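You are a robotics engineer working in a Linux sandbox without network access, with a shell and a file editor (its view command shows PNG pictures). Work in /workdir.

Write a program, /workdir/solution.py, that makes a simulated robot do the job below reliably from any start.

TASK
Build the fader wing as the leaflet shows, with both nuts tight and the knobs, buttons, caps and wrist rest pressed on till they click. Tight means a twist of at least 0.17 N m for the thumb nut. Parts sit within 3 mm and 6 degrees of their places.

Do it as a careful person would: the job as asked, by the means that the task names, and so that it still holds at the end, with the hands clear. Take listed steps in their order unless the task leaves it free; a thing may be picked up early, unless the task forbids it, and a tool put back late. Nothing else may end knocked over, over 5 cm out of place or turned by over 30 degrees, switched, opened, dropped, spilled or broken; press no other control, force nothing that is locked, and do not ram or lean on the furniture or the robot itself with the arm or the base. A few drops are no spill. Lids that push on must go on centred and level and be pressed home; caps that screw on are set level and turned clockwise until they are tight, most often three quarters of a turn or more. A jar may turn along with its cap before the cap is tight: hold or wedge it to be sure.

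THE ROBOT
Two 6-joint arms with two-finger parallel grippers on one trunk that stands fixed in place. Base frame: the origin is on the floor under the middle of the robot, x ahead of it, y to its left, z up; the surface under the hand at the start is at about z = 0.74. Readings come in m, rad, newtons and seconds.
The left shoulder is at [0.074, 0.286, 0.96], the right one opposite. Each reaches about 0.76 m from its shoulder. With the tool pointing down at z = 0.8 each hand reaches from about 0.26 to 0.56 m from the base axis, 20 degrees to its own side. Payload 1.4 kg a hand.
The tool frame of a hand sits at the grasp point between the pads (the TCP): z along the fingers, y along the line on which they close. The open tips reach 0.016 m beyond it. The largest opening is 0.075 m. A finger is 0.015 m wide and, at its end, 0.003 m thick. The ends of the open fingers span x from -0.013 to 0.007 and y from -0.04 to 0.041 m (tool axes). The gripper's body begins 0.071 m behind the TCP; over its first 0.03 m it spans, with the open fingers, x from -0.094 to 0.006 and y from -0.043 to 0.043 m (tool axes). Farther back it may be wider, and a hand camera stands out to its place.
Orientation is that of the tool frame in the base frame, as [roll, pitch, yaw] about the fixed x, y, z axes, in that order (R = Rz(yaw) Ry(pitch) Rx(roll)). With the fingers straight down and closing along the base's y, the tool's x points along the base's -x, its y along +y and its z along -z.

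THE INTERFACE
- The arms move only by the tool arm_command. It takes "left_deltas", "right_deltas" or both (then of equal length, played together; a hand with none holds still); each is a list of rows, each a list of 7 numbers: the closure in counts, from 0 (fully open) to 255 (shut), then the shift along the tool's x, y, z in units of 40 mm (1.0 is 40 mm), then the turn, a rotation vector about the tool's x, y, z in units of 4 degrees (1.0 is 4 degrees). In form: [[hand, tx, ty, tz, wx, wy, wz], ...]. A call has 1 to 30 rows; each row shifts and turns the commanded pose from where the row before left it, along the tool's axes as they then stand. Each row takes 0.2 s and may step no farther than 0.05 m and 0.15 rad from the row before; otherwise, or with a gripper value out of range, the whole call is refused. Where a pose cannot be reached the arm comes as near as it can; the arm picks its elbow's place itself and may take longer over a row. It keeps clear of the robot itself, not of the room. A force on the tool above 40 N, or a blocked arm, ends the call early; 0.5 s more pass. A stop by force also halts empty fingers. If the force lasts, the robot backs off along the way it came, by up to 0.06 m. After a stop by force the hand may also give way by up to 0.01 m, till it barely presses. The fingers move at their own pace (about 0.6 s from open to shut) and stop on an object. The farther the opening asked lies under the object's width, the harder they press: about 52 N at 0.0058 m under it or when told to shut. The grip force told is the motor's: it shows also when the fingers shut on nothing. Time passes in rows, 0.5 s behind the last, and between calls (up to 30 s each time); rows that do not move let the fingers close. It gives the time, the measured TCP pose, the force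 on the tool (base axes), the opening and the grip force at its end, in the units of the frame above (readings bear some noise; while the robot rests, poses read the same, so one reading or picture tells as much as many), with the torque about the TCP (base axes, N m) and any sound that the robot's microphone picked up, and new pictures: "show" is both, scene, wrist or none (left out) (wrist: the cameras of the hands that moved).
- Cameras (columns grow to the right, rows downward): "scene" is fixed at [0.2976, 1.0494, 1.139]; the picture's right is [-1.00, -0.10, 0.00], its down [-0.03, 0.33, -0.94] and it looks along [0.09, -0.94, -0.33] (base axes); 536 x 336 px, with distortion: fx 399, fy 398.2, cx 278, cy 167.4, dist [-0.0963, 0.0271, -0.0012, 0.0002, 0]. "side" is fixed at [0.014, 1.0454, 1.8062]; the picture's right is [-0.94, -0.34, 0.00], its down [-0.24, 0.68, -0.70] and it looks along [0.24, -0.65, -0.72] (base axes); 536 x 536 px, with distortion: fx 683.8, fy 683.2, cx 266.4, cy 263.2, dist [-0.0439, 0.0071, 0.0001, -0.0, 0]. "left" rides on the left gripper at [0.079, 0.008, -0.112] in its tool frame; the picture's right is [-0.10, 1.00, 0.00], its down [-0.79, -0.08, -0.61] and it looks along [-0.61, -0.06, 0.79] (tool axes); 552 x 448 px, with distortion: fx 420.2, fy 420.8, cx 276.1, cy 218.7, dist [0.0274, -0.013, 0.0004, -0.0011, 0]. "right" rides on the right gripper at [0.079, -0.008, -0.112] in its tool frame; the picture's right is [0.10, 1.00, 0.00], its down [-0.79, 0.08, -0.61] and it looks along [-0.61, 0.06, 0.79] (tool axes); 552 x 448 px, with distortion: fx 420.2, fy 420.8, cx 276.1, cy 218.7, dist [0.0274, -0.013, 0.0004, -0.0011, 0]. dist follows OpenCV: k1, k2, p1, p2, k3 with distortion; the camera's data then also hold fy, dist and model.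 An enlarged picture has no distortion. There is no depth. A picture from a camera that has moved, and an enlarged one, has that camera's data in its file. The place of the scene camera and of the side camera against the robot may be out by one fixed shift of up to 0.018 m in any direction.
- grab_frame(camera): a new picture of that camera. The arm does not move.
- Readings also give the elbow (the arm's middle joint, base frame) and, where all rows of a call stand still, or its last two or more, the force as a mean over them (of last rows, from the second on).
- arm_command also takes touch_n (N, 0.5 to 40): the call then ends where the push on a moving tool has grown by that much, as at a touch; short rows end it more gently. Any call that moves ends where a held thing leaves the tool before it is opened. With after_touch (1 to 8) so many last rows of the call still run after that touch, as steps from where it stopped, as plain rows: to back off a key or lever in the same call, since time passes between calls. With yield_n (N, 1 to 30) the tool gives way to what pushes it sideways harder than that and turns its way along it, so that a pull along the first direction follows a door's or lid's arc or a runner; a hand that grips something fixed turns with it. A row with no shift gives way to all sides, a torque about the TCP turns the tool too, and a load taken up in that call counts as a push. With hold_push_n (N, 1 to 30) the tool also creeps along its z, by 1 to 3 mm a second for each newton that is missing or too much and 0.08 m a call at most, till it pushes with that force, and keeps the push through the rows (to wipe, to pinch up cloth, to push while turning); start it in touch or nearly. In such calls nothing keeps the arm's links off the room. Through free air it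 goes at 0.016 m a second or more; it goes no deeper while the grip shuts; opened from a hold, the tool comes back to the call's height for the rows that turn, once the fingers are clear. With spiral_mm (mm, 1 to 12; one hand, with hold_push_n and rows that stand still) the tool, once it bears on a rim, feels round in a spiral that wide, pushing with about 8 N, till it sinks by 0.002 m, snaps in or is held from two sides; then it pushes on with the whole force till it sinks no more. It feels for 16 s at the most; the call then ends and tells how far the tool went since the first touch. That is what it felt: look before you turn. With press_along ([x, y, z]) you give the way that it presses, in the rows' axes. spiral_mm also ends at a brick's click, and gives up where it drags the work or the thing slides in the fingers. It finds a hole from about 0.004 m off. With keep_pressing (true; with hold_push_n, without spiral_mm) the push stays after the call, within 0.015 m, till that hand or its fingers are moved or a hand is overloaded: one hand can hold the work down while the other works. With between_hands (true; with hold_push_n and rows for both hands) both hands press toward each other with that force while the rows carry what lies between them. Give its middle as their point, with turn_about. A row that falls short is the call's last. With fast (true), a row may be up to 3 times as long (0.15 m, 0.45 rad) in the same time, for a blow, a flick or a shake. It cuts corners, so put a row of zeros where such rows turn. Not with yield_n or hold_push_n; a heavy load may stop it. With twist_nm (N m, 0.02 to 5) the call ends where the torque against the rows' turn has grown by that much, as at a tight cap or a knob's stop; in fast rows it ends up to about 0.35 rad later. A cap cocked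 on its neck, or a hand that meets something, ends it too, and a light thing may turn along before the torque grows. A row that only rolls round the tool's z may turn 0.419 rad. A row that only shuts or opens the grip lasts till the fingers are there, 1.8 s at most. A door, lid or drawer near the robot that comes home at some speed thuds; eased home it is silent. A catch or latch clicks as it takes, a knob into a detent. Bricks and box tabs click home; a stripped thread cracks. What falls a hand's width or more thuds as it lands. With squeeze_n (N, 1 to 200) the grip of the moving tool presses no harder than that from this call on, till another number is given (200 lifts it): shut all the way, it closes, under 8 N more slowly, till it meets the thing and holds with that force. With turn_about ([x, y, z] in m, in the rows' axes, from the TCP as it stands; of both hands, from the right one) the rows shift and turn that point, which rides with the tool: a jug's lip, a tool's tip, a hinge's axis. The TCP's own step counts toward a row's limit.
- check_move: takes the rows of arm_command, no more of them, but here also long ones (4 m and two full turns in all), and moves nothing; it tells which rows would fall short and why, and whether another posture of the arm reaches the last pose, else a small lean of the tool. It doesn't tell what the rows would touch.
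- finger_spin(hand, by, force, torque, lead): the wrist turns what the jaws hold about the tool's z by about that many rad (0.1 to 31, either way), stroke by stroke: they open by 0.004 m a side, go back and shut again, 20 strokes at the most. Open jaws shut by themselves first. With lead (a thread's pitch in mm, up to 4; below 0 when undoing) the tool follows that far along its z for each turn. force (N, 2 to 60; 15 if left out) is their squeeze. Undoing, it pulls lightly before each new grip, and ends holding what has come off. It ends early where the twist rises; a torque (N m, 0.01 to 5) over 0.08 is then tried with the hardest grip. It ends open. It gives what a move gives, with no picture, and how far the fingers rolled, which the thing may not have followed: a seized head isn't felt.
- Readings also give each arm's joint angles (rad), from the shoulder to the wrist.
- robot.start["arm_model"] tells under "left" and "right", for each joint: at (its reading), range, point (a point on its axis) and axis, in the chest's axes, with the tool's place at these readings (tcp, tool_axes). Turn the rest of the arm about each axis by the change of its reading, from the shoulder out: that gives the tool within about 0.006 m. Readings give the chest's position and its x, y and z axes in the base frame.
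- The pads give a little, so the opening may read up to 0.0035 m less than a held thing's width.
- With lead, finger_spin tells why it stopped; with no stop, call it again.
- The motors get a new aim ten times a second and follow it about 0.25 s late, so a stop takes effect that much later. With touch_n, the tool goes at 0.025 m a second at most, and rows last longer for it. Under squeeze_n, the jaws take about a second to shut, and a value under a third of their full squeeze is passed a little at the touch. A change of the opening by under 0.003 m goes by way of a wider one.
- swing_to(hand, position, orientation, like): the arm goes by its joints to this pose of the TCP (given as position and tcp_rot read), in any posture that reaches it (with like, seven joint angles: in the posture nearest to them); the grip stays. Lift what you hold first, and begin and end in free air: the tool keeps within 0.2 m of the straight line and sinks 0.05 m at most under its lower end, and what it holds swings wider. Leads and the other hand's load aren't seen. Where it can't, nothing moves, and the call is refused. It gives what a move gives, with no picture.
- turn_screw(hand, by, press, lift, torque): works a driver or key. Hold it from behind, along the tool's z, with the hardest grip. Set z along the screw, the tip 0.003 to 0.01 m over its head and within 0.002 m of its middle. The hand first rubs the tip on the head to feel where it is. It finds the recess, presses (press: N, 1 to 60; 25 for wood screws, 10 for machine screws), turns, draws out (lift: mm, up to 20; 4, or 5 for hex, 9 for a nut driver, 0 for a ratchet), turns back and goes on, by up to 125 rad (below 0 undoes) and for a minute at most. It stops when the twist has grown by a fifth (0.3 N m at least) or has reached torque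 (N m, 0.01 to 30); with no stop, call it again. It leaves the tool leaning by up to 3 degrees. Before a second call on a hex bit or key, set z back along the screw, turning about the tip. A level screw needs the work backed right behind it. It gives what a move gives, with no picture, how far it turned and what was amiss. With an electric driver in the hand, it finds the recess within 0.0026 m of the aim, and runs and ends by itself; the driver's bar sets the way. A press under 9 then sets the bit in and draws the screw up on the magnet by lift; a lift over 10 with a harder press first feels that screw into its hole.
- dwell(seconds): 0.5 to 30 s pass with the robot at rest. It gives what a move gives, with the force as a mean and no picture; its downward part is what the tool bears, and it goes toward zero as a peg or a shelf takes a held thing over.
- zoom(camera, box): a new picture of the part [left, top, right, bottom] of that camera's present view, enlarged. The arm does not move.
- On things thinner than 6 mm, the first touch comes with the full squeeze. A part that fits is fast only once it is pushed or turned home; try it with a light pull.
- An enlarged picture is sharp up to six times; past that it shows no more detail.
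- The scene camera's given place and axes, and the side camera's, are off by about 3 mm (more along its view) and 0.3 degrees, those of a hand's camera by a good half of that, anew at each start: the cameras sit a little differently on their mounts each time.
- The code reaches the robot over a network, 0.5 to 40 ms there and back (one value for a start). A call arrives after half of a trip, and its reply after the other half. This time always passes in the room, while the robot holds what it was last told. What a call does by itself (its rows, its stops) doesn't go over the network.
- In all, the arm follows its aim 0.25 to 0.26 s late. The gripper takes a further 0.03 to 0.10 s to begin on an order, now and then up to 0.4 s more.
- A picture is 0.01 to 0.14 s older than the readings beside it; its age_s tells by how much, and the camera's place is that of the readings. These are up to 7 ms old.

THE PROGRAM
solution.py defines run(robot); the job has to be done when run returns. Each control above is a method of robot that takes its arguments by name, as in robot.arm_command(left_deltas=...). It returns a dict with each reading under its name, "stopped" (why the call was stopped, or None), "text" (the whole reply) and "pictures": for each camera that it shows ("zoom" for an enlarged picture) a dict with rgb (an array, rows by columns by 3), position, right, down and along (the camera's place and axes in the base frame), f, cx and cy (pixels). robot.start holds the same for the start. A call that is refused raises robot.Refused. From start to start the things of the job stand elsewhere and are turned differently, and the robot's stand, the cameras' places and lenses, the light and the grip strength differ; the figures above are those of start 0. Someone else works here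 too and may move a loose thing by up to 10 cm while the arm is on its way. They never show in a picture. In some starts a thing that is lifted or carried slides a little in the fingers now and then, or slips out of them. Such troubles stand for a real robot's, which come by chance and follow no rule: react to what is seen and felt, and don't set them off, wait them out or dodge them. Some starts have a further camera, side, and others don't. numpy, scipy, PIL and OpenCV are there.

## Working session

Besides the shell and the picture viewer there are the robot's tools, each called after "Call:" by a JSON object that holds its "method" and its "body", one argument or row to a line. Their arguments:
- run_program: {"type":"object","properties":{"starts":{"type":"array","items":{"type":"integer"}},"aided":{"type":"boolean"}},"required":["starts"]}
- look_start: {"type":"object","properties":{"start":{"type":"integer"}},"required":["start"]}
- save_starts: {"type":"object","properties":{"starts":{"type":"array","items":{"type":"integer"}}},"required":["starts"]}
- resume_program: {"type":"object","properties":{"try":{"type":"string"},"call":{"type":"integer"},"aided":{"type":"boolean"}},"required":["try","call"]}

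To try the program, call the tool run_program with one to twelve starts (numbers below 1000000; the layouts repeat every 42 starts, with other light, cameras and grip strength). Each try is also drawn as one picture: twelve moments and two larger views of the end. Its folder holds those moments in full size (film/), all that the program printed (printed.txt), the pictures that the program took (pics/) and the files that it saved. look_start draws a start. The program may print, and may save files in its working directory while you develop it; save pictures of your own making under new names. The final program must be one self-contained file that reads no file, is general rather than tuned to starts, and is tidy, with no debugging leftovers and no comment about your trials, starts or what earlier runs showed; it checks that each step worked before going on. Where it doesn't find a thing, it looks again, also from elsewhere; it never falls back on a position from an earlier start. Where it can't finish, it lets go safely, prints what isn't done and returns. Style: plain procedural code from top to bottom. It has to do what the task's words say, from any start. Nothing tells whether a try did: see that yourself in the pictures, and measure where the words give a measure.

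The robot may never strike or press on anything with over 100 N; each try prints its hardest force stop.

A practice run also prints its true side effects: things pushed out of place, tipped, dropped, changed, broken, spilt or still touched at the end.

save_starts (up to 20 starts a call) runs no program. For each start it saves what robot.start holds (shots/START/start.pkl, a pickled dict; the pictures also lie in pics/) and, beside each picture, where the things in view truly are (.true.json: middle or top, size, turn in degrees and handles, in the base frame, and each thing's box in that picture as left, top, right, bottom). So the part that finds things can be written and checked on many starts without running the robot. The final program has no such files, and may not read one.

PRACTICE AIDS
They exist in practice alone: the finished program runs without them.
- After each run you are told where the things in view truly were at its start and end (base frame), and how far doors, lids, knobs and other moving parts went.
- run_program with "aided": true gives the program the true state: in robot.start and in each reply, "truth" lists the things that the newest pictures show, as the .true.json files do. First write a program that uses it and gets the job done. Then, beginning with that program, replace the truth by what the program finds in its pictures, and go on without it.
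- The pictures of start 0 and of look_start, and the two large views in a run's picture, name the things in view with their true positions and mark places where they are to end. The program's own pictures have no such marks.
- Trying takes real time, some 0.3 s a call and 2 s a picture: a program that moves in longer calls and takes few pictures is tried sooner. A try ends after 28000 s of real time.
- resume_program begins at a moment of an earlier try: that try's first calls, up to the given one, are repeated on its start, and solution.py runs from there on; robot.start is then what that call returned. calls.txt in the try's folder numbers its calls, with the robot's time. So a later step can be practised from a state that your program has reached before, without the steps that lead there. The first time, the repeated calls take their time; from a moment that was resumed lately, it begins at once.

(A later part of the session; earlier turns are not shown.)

```bash
cd /workdir && cat src/e_moves.py; sed -n 1,170p src/f_find.py
```

```text
# ---------------------------------------------------------------- moving about

def travel(arm, goal, height, obstacles=None):
    """Brings the tool to a pose by way of the given height, drawing it in where obstacles are in the way."""
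    arm["base"] = arm["fitted_base"]
    start = tool_pose(arm)
    above = [shifted(tool, Z * max(height - tool[2, 3], 0)) for tool in (start, goal)]
    first, last = (joints_for(arm, tool) for tool in above)
    routes = []
    for detour in ([0, 0, 0], [0.04, 0, 0.03], [-0.05, 0, 0.03], [0, 0, 0.08], [-0.1, 0, 0.08]):
        count = int(norm((last - first) * [1, 1, 1, 0.8, 0.8, 0.6]) / 0.07 + norm(detour) / 0.012) + 1
        poses = []
        for share in np.arange(1, count + 1) / count:
            tool = true_pose(arm, first + (last - first) * share)
            tool[2, 3] = above[0][2, 3] + (above[1][2, 3] - above[0][2, 3]) * share
            poses.append(shifted(tool, np.multiply(detour, min(4 * share, 4 - 4 * share, 1))))
        room = 1 if obstacles is None else min(clearance(obstacles, hand_at(tool, arm["width"])) for tool in poses)
        routes.append((min(room, 0.015), poses))
        if room > 0.015:
            break
    poses = straight(start, above[0], 0.02) + max(routes, key=lambda route: route[0])[1] + straight(above[1], goal, 0.015)
    arm["parked"] = False
    return drive(arm, [joints_for(arm, tool) for tool in poses])


def park(arm):
    if not arm["parked"]:
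        outward = 0.9 if arm["side"] == "left" else -0.25
        travel(arm, pose(pointing_down(outward, 0.2), arm["foot"] + turn(Z * outward) @ [0.27, 0, 0]), 0.92)
    arm["parked"] = True


def take_arm(world, side):
    """Gives one arm, with the other out of its way."""
    park(world["right" if side == "left" else "left"])
    return world[side]


def viewpoint(arm, point, axes, distance):
    """The tool pose from which the camera sees a point clear of the fingers."""
    return pose(axes, point - axes @ carry(arm["mount"], unit(np.array([0, -0.19, 1])) * distance))


def leaning(arm, point, yaw, outward, sideways=0.0):
    """Tool axes for work at a point, told in degrees from the way in which the arm reaches for it."""
    return (turn(Z * heading(point - arm["foot"])) @ turn(-Y * outward * DEGREE) @ turn(X * sideways * DEGREE)
            @ pointing_down(yaw * DEGREE))


# ---------------------------------------------------------------- learning an arm's errors

TABLE, BOARD = 0.74, 0.749
SIGHTING_POSTURES = ((0, 15, 0, 0.38), (55, 25, 15, 0.33), (100, 5, -12, 0.24), (35, -8, -20, 0.23),
                     (0, 35, 0, 0.27), (-35, 0, 20, 0.25), (-100, 25, 12, 0.28), (-70, 10, -15, 0.36),
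                     (0, 0, 0, 0.21), (80, 40, -45, 0.36), (-80, 40, 45, 0.36))


def find_chassis(arm):
    """Searches the table for the chassis. Gives its rough pose, or None."""
    for yaws in (np.arange(-15, 16, 5), np.arange(-180, 180, 5)):
        for y in (0.2, 0.4, 0.0):
            middle = np.array([0.42, y, BOARD])
            travel(arm, overlook(arm, middle, [0.4]), 0.92)
            view = look(arm)
            found, score = search_view(view, CHASSIS, yaws)
            note("chassis", float(score), found[:3, 3] * 1000, turn_vector(found[:3, :3]) * 1000)
            if score > 0.7:
                arm["sightings"].append((view["joints"], inv(view["camera"]) @ found))
                return fit_arm(arm, pose(turn(Z * heading(found[:3, 0])), [*found[:2, 3], BOARD]), 0.05)
    return None


def search_view(view, shape, yaws):
    """Searches a whole view for a large thing that lies flat on the board, at one of these yaws in degrees."""
    middle = on_level(view, view["centre"] - [0, 60], BOARD)
    guesses = [pose(turn(Z * yaw * DEGREE), middle + shift) for shift in block(*[(-0.08, 0, 0.08)] * 2, [0]) for yaw in yaws]
    return best_fit(view, shape, slide(view, shape, guesses, 0.06)[:8], 0.012)


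def best_fit(view, shape, guesses, reach):
    found, _ = max((track(view, shape, guess, reach) for guess in guesses), key=lambda fit: fit[1])
    return track(view, shape, found, reach / 4, count=1000)


def fit_arm(arm, chassis, leeway):
    """Finds the joint offsets, foot and camera mount that explain the arm's sightings of the chassis.

    Gives the pose of the chassis, which may be out by leeway metres.
    """
    spread = np.repeat([0.015, 0.05, 0.01, 0.002, 0.01, 0.002, 0.004, leeway, 2 * leeway], [1, 5, 2, 1, 2, 3, 3, 2, 1])

    def adopt(values):
        arm["offsets"] = values[:6]
        arm["base"] = arm["fitted_base"] = pose(turn([*values[9:11], 0]), arm["foot"] + values[6:9])
        arm["mount"] = arm["read_mount"] @ pose(turn(values[14:17]), values[11:14])
        return chassis @ pose(turn(Z * values[19]), [*values[17:19], 0])

    def misfit(scaled):
        place = adopt(scaled * spread)
        gaps = [difference(place, true_pose(arm, joints) @ arm["mount"] @ seen) for joints, seen in arm["sightings"]]
        return np.r_[scaled, 1.5 * np.arcsinh(np.array(gaps) / [[MM], [0.0045]]).ravel()]

    result = least_squares(misfit, np.zeros(20), method="lm", xtol=1e-3)
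    note("fit_arm", arm["side"], len(arm["sightings"]), result.x * spread * 1000, float(result.fun[20:].std()), level=2)
    return adopt(result.x * spread)


def calibrate(arm, chassis, leeway):
    """Looks at the chassis from many postures and fits the arm to what it sees."""
    for yaw, outward, sideways, distance in SIGHTING_POSTURES:
        middle = carry(chassis, Z * 25 * MM)
        choices = [viewpoint(arm, middle, leaning(arm, middle, yaw, outward + more, sideways), distance + farther)
                   for farther in (0, 0.05, 0.1, 0.15) for more in (0, 10, -10, 20, 30)]
        choices = [tool for tool in choices if reach_margin(arm, tool) > 0.05 and in_open_air(tool)]
        if not choices:
            continue
        travel(arm, choices[0], BOARD + 0.13)
        view = look(arm)
        doubt = 0.09 if not arm["sightings"] else 0.06 if len(arm["sightings"]) < 3 else 0.02
        eye = view["camera"][:3, 3]
        guesses = [turned(chassis, unit(middle - eye) * roll, eye) for roll in np.linspace(-2, 2, 9) * doubt]
        found, score = best_fit(view, CHASSIS, slide(view, CHASSIS, guesses, doubt)[:3], 0.01)
        note("sighting", float(score), np.r_[difference(chassis, found)] * 1000, level=2)
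        if score > 0.68:
            arm["sightings"].append((view["joints"], inv(view["camera"]) @ found))
            chassis = fit_arm(arm, chassis, leeway)
    return chassis


def in_open_air(tool):
    points = carry(tool, np.array([[0, 40, 16], [0, -40, 16], [-95, 60, -60], [-95, -60, -60], [100, 0, -115]]) * MM)
    return ((points > [0.18, -0.38, BOARD + 0.09]) & (points < [0.57, 0.75, 2])).all()


def overlook(arm, point, distances):
    """A tool pose from which the camera looks down on a point as steeply as it can, or None."""
    for slant, distance in itertools.product(range(0, 50, 7), distances):
        cameras = [leaning(arm, point, roll, slant) for roll in range(0, 360, 15)]
        choices = [pose(axes @ turn(-0.17 * X), point - axes[:, 2] * distance) @ inv(arm["mount"]) for axes in cameras]
        choices = [tool for tool in choices if in_open_air(tool) and reach_margin(arm, tool) > 0.04]
        if choices:
            return min(choices, key=lambda tool: norm(joints_for(arm, tool) - arm["joints"] * [1, 1, 1, 1, 0.5, 0.5]))
    return None


# ---------------------------------------------------------------- the parts

# turns: how many times a part looks the same in a full turn. hue: its colour, in degrees.
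# lies: how it may be tipped, in degrees about its x and y. grips: a point, the width there and the way of closing.
# mouth: how high above its seat it meets what guides it, in mm. topple: how far from upright it may be let go.
KINDS = {
    "fader": {"shape": FADER, "turns": 1, "hue": 48, "span": 0.13, "lies": [(0, 0), (90, 0), (-90, 0)],
              "grips": [((-5, 0, 14), 15.4, Y), ((-15.2, 0, 33), 7, X), ((5, 0, 10.7), 21.5, Z)], "sure": 0.72, "mouth": 5.5, "topple": 20, "weight": 0.8},
    "plate": {"shape": PLATE, "turns": 1, "hue": None, "span": 0.3, "lies": [(0, 0)],
              "grips": [((12, 0, 11), 20, X)], "sure": 0.8, "mouth": 19.5, "topple": 0, "lean": 9, "weight": 4.5},
    "nut": {"shape": NUT, "turns": 24, "hue": None, "span": 0.05, "lies": [(0, 0), (35, 0), (90, 0), (180, 0)],
            "grips": [((0, 0, 11.5), 22, Y), ((0, 0, 8.5), 17, Z)], "sure": 0.7, "mouth": 17, "topple": 22, "lean": 5, "short": 8},
    "button": {"shape": BUTTON, "turns": 4, "hue": 171, "span": 0.05, "lies": [(0, 0), (45, 0), (90, 0)],
               "grips": [((0, 0, 7.5), 16, Y), ((0, 0, 6.5), 13, Z)], "sure": 0.7, "mouth": 6.5, "topple": 28},
    **{colour + " knob": {"shape": KNOB, "turns": 24, "hue": hue, "span": 0.05, "lies": [(0, 0), (35, 0), (90, 0), (180, 0)],
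                          "grips": [((0, 0, 10.5), 15.8, Y), ((0, 0, 9.5), 19, Z)], "sure": 0.7, "mouth": 11.8, "topple": 24}
       for colour, hue in (("red", 2), ("yellow", 46), ("green", 127), ("blue", 222))},
    "cap": {"shape": CAP, "turns": 2, "hue": None, "span": 0.05, "lies": [(0, 0), (45, 0), (0, 25), (90, 0), (0, 90)],
            "grips": [((0, 0, 8), 13, Y), ((0, 0, 8), 24, X), ((0, 0, 7), 14, Z)], "sure": 0.88, "mouth": 11, "topple": 25},
    "wrist rest": {"shape": REST, "turns": 2, "hue": None, "span": 0.3, "lies": [(0, 0), (0, 22), (0, 90)],
                   "grips": [((0, 0, 16), 26, X), ((7, 0, 10.5), 21, Z)], "sure": 0.85, "mouth": 10.1, "topple": 36, "lean": 9, "short": 4, "weight": 0.8},
}
BOXES = ("button", "cap", "wrist rest")
SEATS = [*(("fader", (-30.6, y, 10.7)) for y in CHANNELS), ("plate", (15, 0, 32.5)),
         ("nut", (-20, 90, 35)), ("nut", (-20, -90, 35)), *(("button", (63, y, 36.5)) for y in CHANNELS),
         *((colour + " knob", (99, y, 36.5)) for colour, y in zip(("red", "yellow", "green", "blue"), CHANNELS)),
         *(("cap", (-45.8, y, 36.5)) for y in CHANNELS), ("wrist rest", (-111.2, 0, 20.3))]
MAP_CORNER, MAP_SIZE = np.array([0.0, -0.8]), np.array([900, 1700])


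def middle_of(shape, frame=np.eye(4)):
    return carry(frame, (shape["corners"].min(0) + shape["corners"].max(0)) / 2)


def surface_points(shape, frame):
    return carry(frame, np.vstack([shape["corners"], shape["ends"].mean(1)]))


def fixed_things(world):
    return [(CHASSIS["solids"], world["chassis"]),
            *((KINDS[kind]["shape"]["solids"], world["chassis"] @ seat) for kind, seat in world["fitted"])]


def loose_things(world, but=None):
    return [(KINDS[part["kind"]]["shape"]["solids"], part["pose"]) for part in world["parts"] if part is not but]


def height_map(world, things=()):
    """For each square millimetre of the bench, how high the things on it reach."""
    heights = np.full(MAP_SIZE[::-1], TABLE, np.float32)
    things = [(ROBOT_STAND, pose()), (BENCH, world["bench"]), *fixed_things(world), *things]
    solids = [carry(frame, solid * MM) for solids, frame in things for solid in solids]
    for solid in sorted(solids, key=lambda solid: solid[:, 2].max()):
        cells = np.rint((solid[:, :2] - MAP_CORNER) / MM).astype(np.int32)
        cv2.fillConvexPoly(heights, cv2.convexHull(cells), float(solid[:, 2].max()))
    return heights


def map_at(heights, points):
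    cells = np.clip(np.rint((points[..., :2] - MAP_CORNER) / MM), 0, MAP_SIZE - 1).astype(int)
    return heights[cells[..., 1], cells[..., 0]]


def clearance(heights, points):
    return (points[:, 2] - map_at(heights, points)).min()


def map_ground(world):
    world["ground"] = cv2.erode(height_map(world), np.ones((7, 7)))


def parts_of(world, kind):
    return [part for part in world["parts"] if part["kind"] == kind]


def strike_off(world, part):
    world["parts"] = [other for other in world["parts"] if other is not part]


def still_needed(world, kind):
    return sum(name == kind for name, _ in SEATS[len(world["fitted"]):])


def sought(world, kind):
    """Whether a part of this kind is missing from the list, or is on it with doubts."""
    return sum(part["score"] > KINDS[kind]["sure"] for part in parts_of(world, kind)) < still_needed(world, kind)


# ---------------------------------------------------------------- finding the parts

def stand(world, view, shape, frame):
    """Slides a shape along the line of sight until it rests on what lies beneath it."""
    for _ in range(2):
        sight = middle_of(shape, frame) - view["camera"][:3, 3]
        frame = shifted(frame, -sight / min(sight[2], -0.02) * clearance(world["ground"], surface_points(shape, frame)))
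    return frame


def mark_evidence(view, shape, frame):
    samples, ways = outline(view, shape, frame, among=shape["drawn"])
    if len(samples) < 6 or abs(unit(view["camera"][:3, 3] - middle_of(shape, frame)) @ frame[:3, 2]) < 0.3:
        return 0.0
    reach = max(2, 0.5 * MM * view["f"] / norm(frame[:3, 3] - view["camera"][:3, 3]))
    return np.mean(find_edges(view, carry(frame, samples), ways @ frame[:3, :3].T, reach)[2] > 0.4) - 0.4


def refit(world, view, kind, guess, reach):
    """Fits a part that rests on the bench, lying flat unless it clearly leans. Gives its pose and a score."""
    shape = KINDS[kind]["shape"]
    free = track(view, shape, guess, reach, (0.01, 0.01, 0.003, 0.3, 0.3, 0.3))[0]
    free, score = track(view, shape, stand(world, view, shape, free), reach / 3, (0.005, 0.005, 0.001, 0.2, 0.2, 0.2))
    if KINDS[kind]["turns"] > 4:
        free = free @ pose(turn(Z * (heading(free[2]) - np.pi / 2)))
    axis = np.abs(free[2, :3]).argmax()
    lean = np.cross(free[:3, axis] * np.sign(free[2, axis]), Z)
    beneath = map_at(world["ground"], carry(free, shape["corners"])[:, None] + post(0, 0, 7, [0]) * MM)
    fits = [(free, score - (0.06 if np.ptp(beneath) > 0.003 else 0.2))]
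    if norm(lean) < 0.3:
        flat = stand(world, view, shape, turned(free, unit(lean) * np.arcsin(norm(lean)), middle_of(shape, free)))
        fits.append(track(view, shape, flat, reach / 3, (0.005, 0.005, 0.001, 0.002, 0.002, 0.2)))
    frame, score = max(fits, key=lambda fit: fit[1])
    mask = silhouette(view, shape["solids"], frame)
    if kind in BOXES:
        flipped = turned(frame, frame[:3, 0] * np.pi, middle_of(shape, frame))
        if mark_evidence(view, shape, flipped) > mark_evidence(view, shape, frame) + 0.1:
            frame = flipped
        marked = max(mark_evidence(view, shape, frame), 0)
        score += 0.25 * marked * (kind == "cap") - 0.3 * max(0.8 - weakest_side(view, shape, frame), 0)
        score -= 3 * max(printed_share(view, mask, frame) - 0.03 - 0.2 * marked, 0)
    return frame, (score + 0.05 * (frame[2, 2] > 0.99)) * coloured_as(view, kind, mask)


def weakest_side(view, shape, frame):
    """The least share of a box's outline that is found along any one of its sides."""
    samples, ways = outline(view, shape, frame, 1000, ~shape["drawn"])
    if len(samples) < 12:
        return 0.0
    found = find_edges(view, carry(frame, samples), ways @ frame[:3, :3].T, 2)[2] > 0
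    sides = np.c_[samples < shape["corners"].min(0) + 2 * MM, samples > shape["corners"].max(0) - 2 * MM].T
    return min([1, *(found[side].mean() for side in sides if side.sum() > 7)])


def printed_share(view, mask, frame):
    """The share of the masked pixels that lie in thin dark strokes, as on a label."""
    size = int(2.5 * MM * view["f"] / norm(frame[:3, 3] - view["camera"][:3, 3])) + 2
    level = cv2.GaussianBlur(view["rgb"][..., 2], (0, 0), 1)
    strokes = cv2.morphologyEx(level, cv2.MORPH_BLACKHAT, np.ones((size, size))) > 0.15 * level + 15
    return np.sum(strokes & cv2.erode(np.uint8(mask), np.ones((size, size)))) / (mask.sum() + 1)


def hue_share(view, mask, hue):
    """The share of the masked pixels that have this hue."""
    if "hsv" not in view:
        view["hsv"] = cv2.cvtColor(view["rgb"].astype(np.float32), cv2.COLOR_RGB2HSV)
    hues, strength, _ = view["hsv"][mask & ~view["covered"]].T
    return np.sum((np.abs((hues - hue + 180) % 360 - 180) < 24) & (strength > (0.45 if hue < 90 else 0.25))) / (len(hues) + 1)


def coloured_as(view, kind, mask):
    if KINDS[kind]["hue"] is not None:
        return hue_share(view, mask, KINDS[kind]["hue"]) > (-1 if kind == "fader" else 0.4)
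    if kind == "wrist rest":
        return mask.any() and np.median(view["rgb"][mask]) < 0.6 * np.percentile(view["rgb"], 85)
    if kind == "cap" and np.sum(view["rgb"][mask] @ [1, 0, -1]) < 0:
        return False
    return max(hue_share(view, mask, hue) for hue in (2, 46, 127, 171, 222)) < 0.6


def landmark(kind):
    """The point by which a part is found: its middle, or a fader's motor."""
```

```bash
cd /workdir && sed -n 171,330p src/f_find.py; cat src/g_grasp.py
```

```text
    return np.array([45.6, 0, 12]) * MM if kind == "fader" else middle_of(KINDS[kind]["shape"])


def recognise(world, view, kind, point, yaws=None):
    """Tries the ways in which a part may lie with its landmark at a point. Gives a pose and a score."""
    shape, turns, span = (KINDS[kind][key] for key in ("shape", "turns", "span"))
    fits = []
    for lie in KINDS[kind]["lies"]:
        every = np.radians(np.arange(0, 360 / (turns if sum(lie) % 180 == 0 else 1), 4 if span > 0.1 else 15))
        rotations = [turn(Z * yaw) @ turn(np.radians([*lie, 0])) for yaw in (every if yaws is None else yaws)]
        guesses = [stand(world, view, shape, pose(rotation, point - rotation @ landmark(kind))) for rotation in rotations]
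        fits += [refit(world, view, kind, facing_out(world, kind, guess), 0.0015 + span / 80)
                 for guess in slide(view, shape, guesses, 0.04 if span > 0.2 else 0.009)[:3]]
    return max(fits, key=lambda fit: fit[1])


def facing_out(world, kind, frame):
    """A box on its side is taken to point away from the board, as one that toppled off it does, till it shows otherwise."""
    place = carry(inv(world["bench"]), frame[:3, 3]) * [1, 1, 0]
    outward = world["bench"][:3, :3] @ (place - np.clip(place, [-0.13, -0.37, 0], [0.13, 0.37, 0]))
    if kind in BOXES and frame[2, 2] < 0.3 and frame[:3, 2] @ outward < 0:
        return turned(frame, frame[:3, 0] * np.pi, middle_of(KINDS[kind]["shape"], frame))
    return frame


def from_above(world, view):
    """A view redrawn as seen from above: the picture, its points and which of them show open bench."""
    steps = np.arange(-250, 251) * MM
    points = on_level(view, view["centre"] - [0, 60], BOARD + 0.004) + np.stack(np.meshgrid(steps, steps, 0), -1)[:, :, 0]
    pixels = project(view, points).astype(np.float32)
    shown = cv2.remap(np.uint8(~view["covered"]), pixels, None, cv2.INTER_NEAREST)
    shown &= (map_at(world["ground"], points) < BOARD + 0.038) & (points[..., 0] > world["bench"][0, 3] - 0.215)
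    return cv2.remap(view["rgb"], pixels, None, cv2.INTER_LINEAR), points, cv2.erode(shown, np.ones((5, 5)))


def closed_outlines(world, view, least):
    """The points that have edges all around them, as a small part has, the clearest first."""
    picture, points, shown = from_above(world, view)
    maps, total = edge_maps(picture), 0
    for k in range(16):
        ends = np.rint(16 + np.outer([5, 15], turn(Z * k * np.pi / 8)[:2, 0])).astype(int)
        total += np.log(np.clip(cv2.dilate(maps[k % 8] * shown, cv2.line(np.zeros((33, 33), np.uint8), *ends, 1)), 0.02, 0.4))
    score = cv2.GaussianBlur(np.exp(total / 16), (0, 0), 2) * shown
    peaks = (score == cv2.dilate(score, np.ones((15, 15)))) & (score > least)
    return points[peaks][np.argsort(-score[peaks])]


def bars(world, view):
    """The middle and the heading of each long dark bar."""
    picture, points, shown = from_above(world, view)
    level = np.log(cv2.medianBlur(picture.max(2), 5) + np.float32(25))
    darker = cv2.morphologyEx(np.where(shown, level, level[shown > 0].max(initial=0)), cv2.MORPH_BLACKHAT, np.ones((45, 45)))
    found = []
    for least in (0.25, 0.5):
        mask = cv2.morphologyEx(np.uint8(darker > least) & shown, cv2.MORPH_OPEN, np.ones((11, 11)))
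        for contour in cv2.findContours(mask, cv2.RETR_EXTERNAL, cv2.CHAIN_APPROX_SIMPLE)[0]:
            (column, row), sides, angle = cv2.minAreaRect(contour)
            if 90 < max(sides) < 240 and min(sides) < 48:
                found.append((points[int(row), int(column)], (angle + 90 * (sides[0] > sides[1])) * DEGREE))
    return found


def explained(world, view, thorough):
    """The pixels that show known things. A thorough search also looks on the chassis."""
    things = [(solids, frame) for solids, frame in fixed_things(world)
              if not thorough or np.ptp(solids[0][:, 0]) < 200] + loose_things(world)
    mask = sum((silhouette(view, *thing) for thing in things), np.zeros(view["covered"].shape, np.uint8))
    return cv2.dilate(mask, np.ones((7, 7))) > 0


def disc(view, point, radius):
    return silhouette(view, [lathe([(radius, 0)], sides=12)], pose(position=point))


def enter_part(world, view, kind, frame, score):
    """Lists a part that fits well and is in full view. Gives the places that deserve another look."""
    shape = KINDS[kind]["shape"]
    frame = stand(world, view, shape, frame)
    middle = middle_of(shape, frame)
    shown = in_view(view, carry(frame, np.vstack([shape["solids"][0], *shape["marks"]]) * MM)).mean()
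    note("  fit", kind, float(score), float(shown), middle * 1000, "tilt", int(np.degrees(np.arccos(np.clip(frame[2, 2], -1, 1)))), level=1 if score > 0.6 else 2)
    others = [middle_of(KINDS[part["kind"]]["shape"], part["pose"]) for part in world["parts"]]
    if score < 0.58 or middle[0] < world["bench"][0, 3] - 0.21 or any(norm(other - middle) < 0.011 for other in others):
        return []
    if shown < (0.5 if norm(project(view, middle) - view["centre"] + [0, 70]) < 50 else 0.85):
        return [middle] * bool(score > KINDS[kind]["sure"] - 0.1)
    world["parts"].append({"kind": kind, "pose": frame, "score": score})
    keep("part", name=kind, pose=frame, view=view["n"], score=score)  #dev
    if len(parts_of(world, kind)) > still_needed(world, kind):
        strike_off(world, min(parts_of(world, kind), key=lambda part: part["score"]))
    return []


def examine(world, arm, view, kinds, thorough):
    """Lists the missing parts of these kinds that a view shows. Gives the places that deserve another look."""
    def wanted(kind):
        return kind in kinds and sought(world, kind)

    def new(point):
        return not explained(world, view, thorough)[disc(view, point, 2)].any()

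    doubts = []
    if wanted("plate"):
        beside = {**view, "covered": view["covered"] | explained(world, view, thorough)}
        found = search_view(beside, PLATE, np.arange(-180, 180, 5) if thorough else np.arange(-15, 16, 5))[0]
        doubts += enter_part(world, view, "plate", *refit(world, view, "plate", found, 0.003))
    for point, yaw in bars(world, view):
        if wanted("wrist rest") and new(point):
            found = recognise(world, view, "wrist rest", point, yaw + np.radians([-2, 0, 2, 178, 180, 182]))
            doubts += enter_part(world, view, "wrist rest", *found)
    points = closed_outlines(world, view, 0.12 if thorough else 0.18)
    for point in points:
        if wanted("fader") and hue_share(view, disc(view, point, 11), KINDS["fader"]["hue"]) > 0.02 and new(point):
            found, score = recognise(world, view, "fader", point)
            if score > 0.55:
                close = look(arm, middle_of(FADER, found), 0.14)
                doubts += enter_part(world, close, "fader", *recognise(world, close, "fader", point))
    for point in points:
        middle = disc(view, point, 6)
        likely = [kind for kind in KINDS if wanted(kind) and KINDS[kind]["span"] < 0.1 and coloured_as(view, kind, middle)]
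        if likely and new(point) and not view["covered"][middle].any():
            close = look(arm, point, 0.05)
            fits = [(kind, *recognise(world, close, kind, point)) for kind in likely]
            doubts += enter_part(world, close, *max(fits, key=lambda fit: fit[2]))
    return doubts


def survey(world, kinds, start, thorough):
    """Looks over the bench, outward from a starting point, until no part of these kinds is missing."""
    unseen = carry(world["bench"], block(range(-190, 280, 10), range(-600, 480, 10), [0]) * MM)
    unseen = unseen[map_at(world["ground"], unseen) < BOARD + (0.038 if thorough else 0.001)]
    doubts, visited = [], [Z]
    while (len(unseen) or doubts) and any(sought(world, kind) for kind in kinds):
        if doubts:
            point = doubts.pop()
            if norm(visited - point, axis=1).min() < 0.02:
                continue
        else:
            point = unseen[norm(unseen - start, axis=1).argmin()]
            around = unseen[norm(unseen - point, axis=1) < (0.11 if thorough else 0.17)]
            point = around[norm(around - around.mean(0), axis=1).argmin()]
        visited.append(point)
        unseen = unseen[norm(unseen - point, axis=1) > 0.035]
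        arm = take_arm(world, "left" if point[1] > 0 else "right")
        tool = overlook(arm, point, [0.26, 0.3, 0.22, 0.35] if thorough else [0.33, 0.29, 0.37, 0.25])
        if tool is not None:
            arm["closure"] = 0
            travel(arm, tool, BOARD + 0.13)
            view = look(arm)
            note("survey", arm["side"], point * 1000, len(unseen))
            doubts += examine(world, arm, view, kinds, thorough)
            seen = np.all([in_view(view, unseen + corner) for corner in post(0, 0, 13, [8]) * MM], axis=0)
            unseen = unseen[~seen | (unit(view["camera"][:3, 3] - unseen)[:, 2] < 0.7)]


# ---------------------------------------------------------------- choosing how to take a part and where to set it

def obstacle_map(world, but=None):
    return cv2.dilate(height_map(world, loose_things(world, but)), np.ones((3, 3)))


@functools.cache
def grasps_for(kind):
    """The ways to hold a part: tool poses in its frame, the width between the pads and a cost."""
    turns, grasps = KINDS[kind]["turns"], []
    for number, (point, width, closing) in enumerate(KINDS[kind]["grips"]):
        steps = range(turns if point[0] else 1 if closing[2] else turns // 2)
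        backs = (0, 3, 5, 7) if closing[2] else (0, 2, 4)
        for step, side, angle, back in itertools.product(steps, (1, -1), np.arange(56) * 360 / 56, backs):
            ahead = turn(closing * angle * DEGREE) @ np.roll(closing, 1)
            axes = np.c_[np.cross(side * closing, ahead), side * closing, ahead]
            tool = pose(turn(Z * 2 * np.pi * step / turns)) @ pose(axes, (point - back * ahead) * MM - axes @ PAD)
            grasps.append({"tool": tool, "width": width * MM, "cost": 0.04 * back * min(back, 4) + 0.4 * number + 2 * (width < 10)})
    return grasps


def way_up(tool):
    """The direction nearest to straight up in which open fingers slide off what lies between them."""
    return unit(Z - tool[2, 1] * tool[:3, 1])


def effort(arm, obstacles, tool, width, gaps):
    """How awkward a pose is for the hand, infinite if it can't be taken, and the best of the gaps beside the part."""
    joints = solve_chain(inv(arm["base"]) @ tool) - arm["offsets"]
    margin = min((joints - JOINT_LOW).min(), (JOINT_HIGH - joints).min())
    if margin < 0.07 or tool[2, 2] > -0.4:
        return np.inf, 0
    cost = 1.5 * max(1.25 - joints[2], 0) + 3 * max(0.25 - margin, 0) + 2 * (1 + tool[2, 2]) + 0.05 * joints[5] ** 2
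    room, choices = clearance(obstacles, hand_at(tool, width)), [(np.inf, 0)]
    for gap in gaps:
        if room > 0.8 * MM:
            room = min(room, clearance(obstacles, hand_at(tool, width + 2 * gap * MM)))
        if room > 0.8 * MM:
            choices.append((cost + 0.3 * max(2.5 - room / MM, 0) + 4 / gap - 4 / gaps[-1], gap * MM))
    return min(choices)


def best_goal(arm, obstacles, grasp, goals):
    """Of the poses in which a held part might be set down, each with its cost, the easiest: cost, gap and pose."""
    best = np.inf, 0, None
    for goal, extra, steepest in goals:
        tool = goal @ grasp["tool"]
        if extra < best[0] and -tool[2, 2] > np.cos(steepest * DEGREE):
            cost, gap = effort(arm, obstacles, tool, grasp["width"], (2.5, 4.5))
            if cost + extra < best[0]:
                best = cost + extra, gap, goal
    return best


def ways_to_take(arm, obstacles, part, skews):
    """The poses from which an arm can grip a part. A skew rolls, turns and shifts the hand off the square grip."""
    takes = []
    for grasp in grasps_for(part["kind"]):
        square = part["pose"] @ grasp["tool"]
        if square[2, 2] > -0.5 or abs(square[2, 1]) > 0.65:
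            continue
        along = unit(np.cross(square[:3, 1], Z))
        corners = carry(part["pose"], KINDS[part["kind"]]["shape"]["corners"])
        for roll, yaw, shift in skews:
            tool = shifted(turned(square, roll * along + yaw * Z, carry(square, PAD)), shift * MM * along)
            width = grasp["width"] + 0.015 * (abs(roll) + abs(yaw))
            if KINDS[part["kind"]]["span"] < 0.1:
                width = np.ptp(corners @ tool[:3, 1])
            cost, gap = effort(arm, obstacles, tool, width, (2, 3.5, 6, 9))
            if cost < np.inf:
                tried = sum(norm(np.r_[difference(tool, other)] / np.repeat([0.02, 0.2], 3)) < 1 for other in arm["shunned"])
                cost += grasp["cost"] + 5 * abs(roll) + 3.5 * abs(yaw) + 0.2 * abs(shift) + 2 * abs(square[2, 1]) + 1.5 * tried
                takes.append({"cost": cost, "tool": tool, "grasp": grasp, "opening": width + 2 * gap, "narrow": gap < 0.005})
    return takes


def plan_move(world, arm, part, make_goals, skews=((0, 0, 0),), like=None):
    """The easiest way for an arm to take a part so that it can set it down at one of the goals."""
    obstacles = obstacle_map(world, part)
    takes = ways_to_take(arm, obstacles, part, skews)
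    goals = make_goals(world, arm, part, obstacles) if takes else []
    for take in takes if like is not None else ():
        take["cost"] += 0.7 * min(norm(take["tool"] - like), 1)
    best = {"cost": np.inf}
    for take in sorted(takes, key=lambda take: take["cost"])[:400]:
        if goals and take["cost"] + goals[0][1] + 0.15 < best["cost"]:
            cost, gap, goal = best_goal(arm, obstacles, take["grasp"], goals)
            if take["cost"] + cost < best["cost"]:
                best = {**take, "cost": take["cost"] + cost, "gap": gap, "goal": goal,
                        "arm": arm, "part": part, "make_goals": make_goals, "skews": skews}
    return best


def seat_goals(world, arm, part, obstacles):
    """The poses in which a part fits the next seat, each with a cost and the steepest lean of the tool."""
    kind, place = SEATS[len(world["fitted"])]
    turns, raised = KINDS[kind]["turns"], np.add(place, Z * KINDS[kind].get("short", 0)) * MM
    return [(world["chassis"] @ pose(turn(Z * 2 * np.pi * k / turns), raised), 0, KINDS[kind].get("lean", 32))
            for k in range(turns)]


def board_goals(world, arm, part, obstacles):
    """Free places on the board where a part can be set down, upright or at least nearer to it."""
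    kind, frame = KINDS[part["kind"]], part["pose"]
    points = np.vstack([kind["shape"]["corners"][::3], kind["shape"]["ends"].mean(1)[::5]]) - middle_of(kind["shape"])
    free = cv2.distanceTransform(np.uint8(np.abs(obstacles - BOARD) < 0.001), cv2.DIST_L2, 3) * MM
    spots = carry(world["bench"], block(range(-140, 141, 20), range(-380, 381, 20), [0]) * MM)
    spots = spots[map_at(free, spots) > 0.02]
    far = sum(np.abs(norm(spots[:, :2] - foot[:2], axis=1) - 0.36) for foot in (arm["foot"], *[world["left"]["foot"]] * 2))
    righting = swing_between(frame[:3, 2], Z)
    if frame[2, 2] < -0.6:
        righting = swing_between(frame[:3, int(part["kind"] != "wrist rest")], Z)
    turns = [(righting, 0)]
    if norm(righting) > 0.3:
        turns += [(righting - unit(righting) * share * kind["topple"] * DEGREE, 0.9 * share) for share in (0.5, 1)]
        turns += [(0 * Z, 4)]
    goals = []
    for (vector, extra), yaw in itertools.product(turns, np.radians(np.arange(0, 360, 20))):
        rotation = turn(Z * yaw) @ turn(vector) @ frame[:3, :3]
        spread = points @ rotation.T
        room = map_at(free, spots[:, None] + spread).min(1)
        askew = abs(np.angle(np.exp(1j * kind["turns"] * heading(world["chassis"][:3, :3].T @ rotation[:, 0])))) / kind["turns"]
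        for plenty in (0.025, 0.06):
            costs = 2 * far + 30 * np.maximum(plenty - room, 0)
            if room[costs.argmin()] > 0.008:
                position = spots[costs.argmin()] - Z * spread[:, 2].min() - rotation @ middle_of(kind["shape"])
                goals.append((pose(rotation, position), extra + 2 * far[costs.argmin()] + 0.5 * askew * (kind["span"] > 0.1), 64))
    return sorted(goals, key=lambda goal: goal[1])


def choose_move(world, kind):
    """The next move toward fitting a part: straight to its seat, else to a better place, else clearing its neighbours."""
    parts, arms = parts_of(world, kind), (world["left"], world["right"])
    moves = [plan_move(world, world["left"], part, seat_goals) for part in parts]
    if min(move["cost"] for move in moves) > 2.2:
        moves += [plan_move(world, arm, part, board_goals) for part in parts for arm in arms]
    if min(move["cost"] for move in moves) > 4:
        skews = [(0.28, 0, 0), (-0.28, 0, 0), (0, 0.7, 0), (0, -0.7, 0), *itertools.product([0], (0, 0.35, -0.35), (0, 2.5, -2.5))]
        moves += [plan_move(world, arm, part, board_goals, skews) for part in parts for arm in arms]
    if min(move["cost"] for move in moves) == np.inf:
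        near = [other for other in world["parts"] if other["kind"] not in (kind, "plate")
                and any(norm(other["pose"][:3, 3] - part["pose"][:3, 3]) < 0.08 for part in parts)]
        moves += [plan_move(world, arm, other, board_goals) for other in near for arm in arms]
    return min(moves, key=lambda move: move["cost"] + 1.5 * (move.get("make_goals") is board_goals))
```

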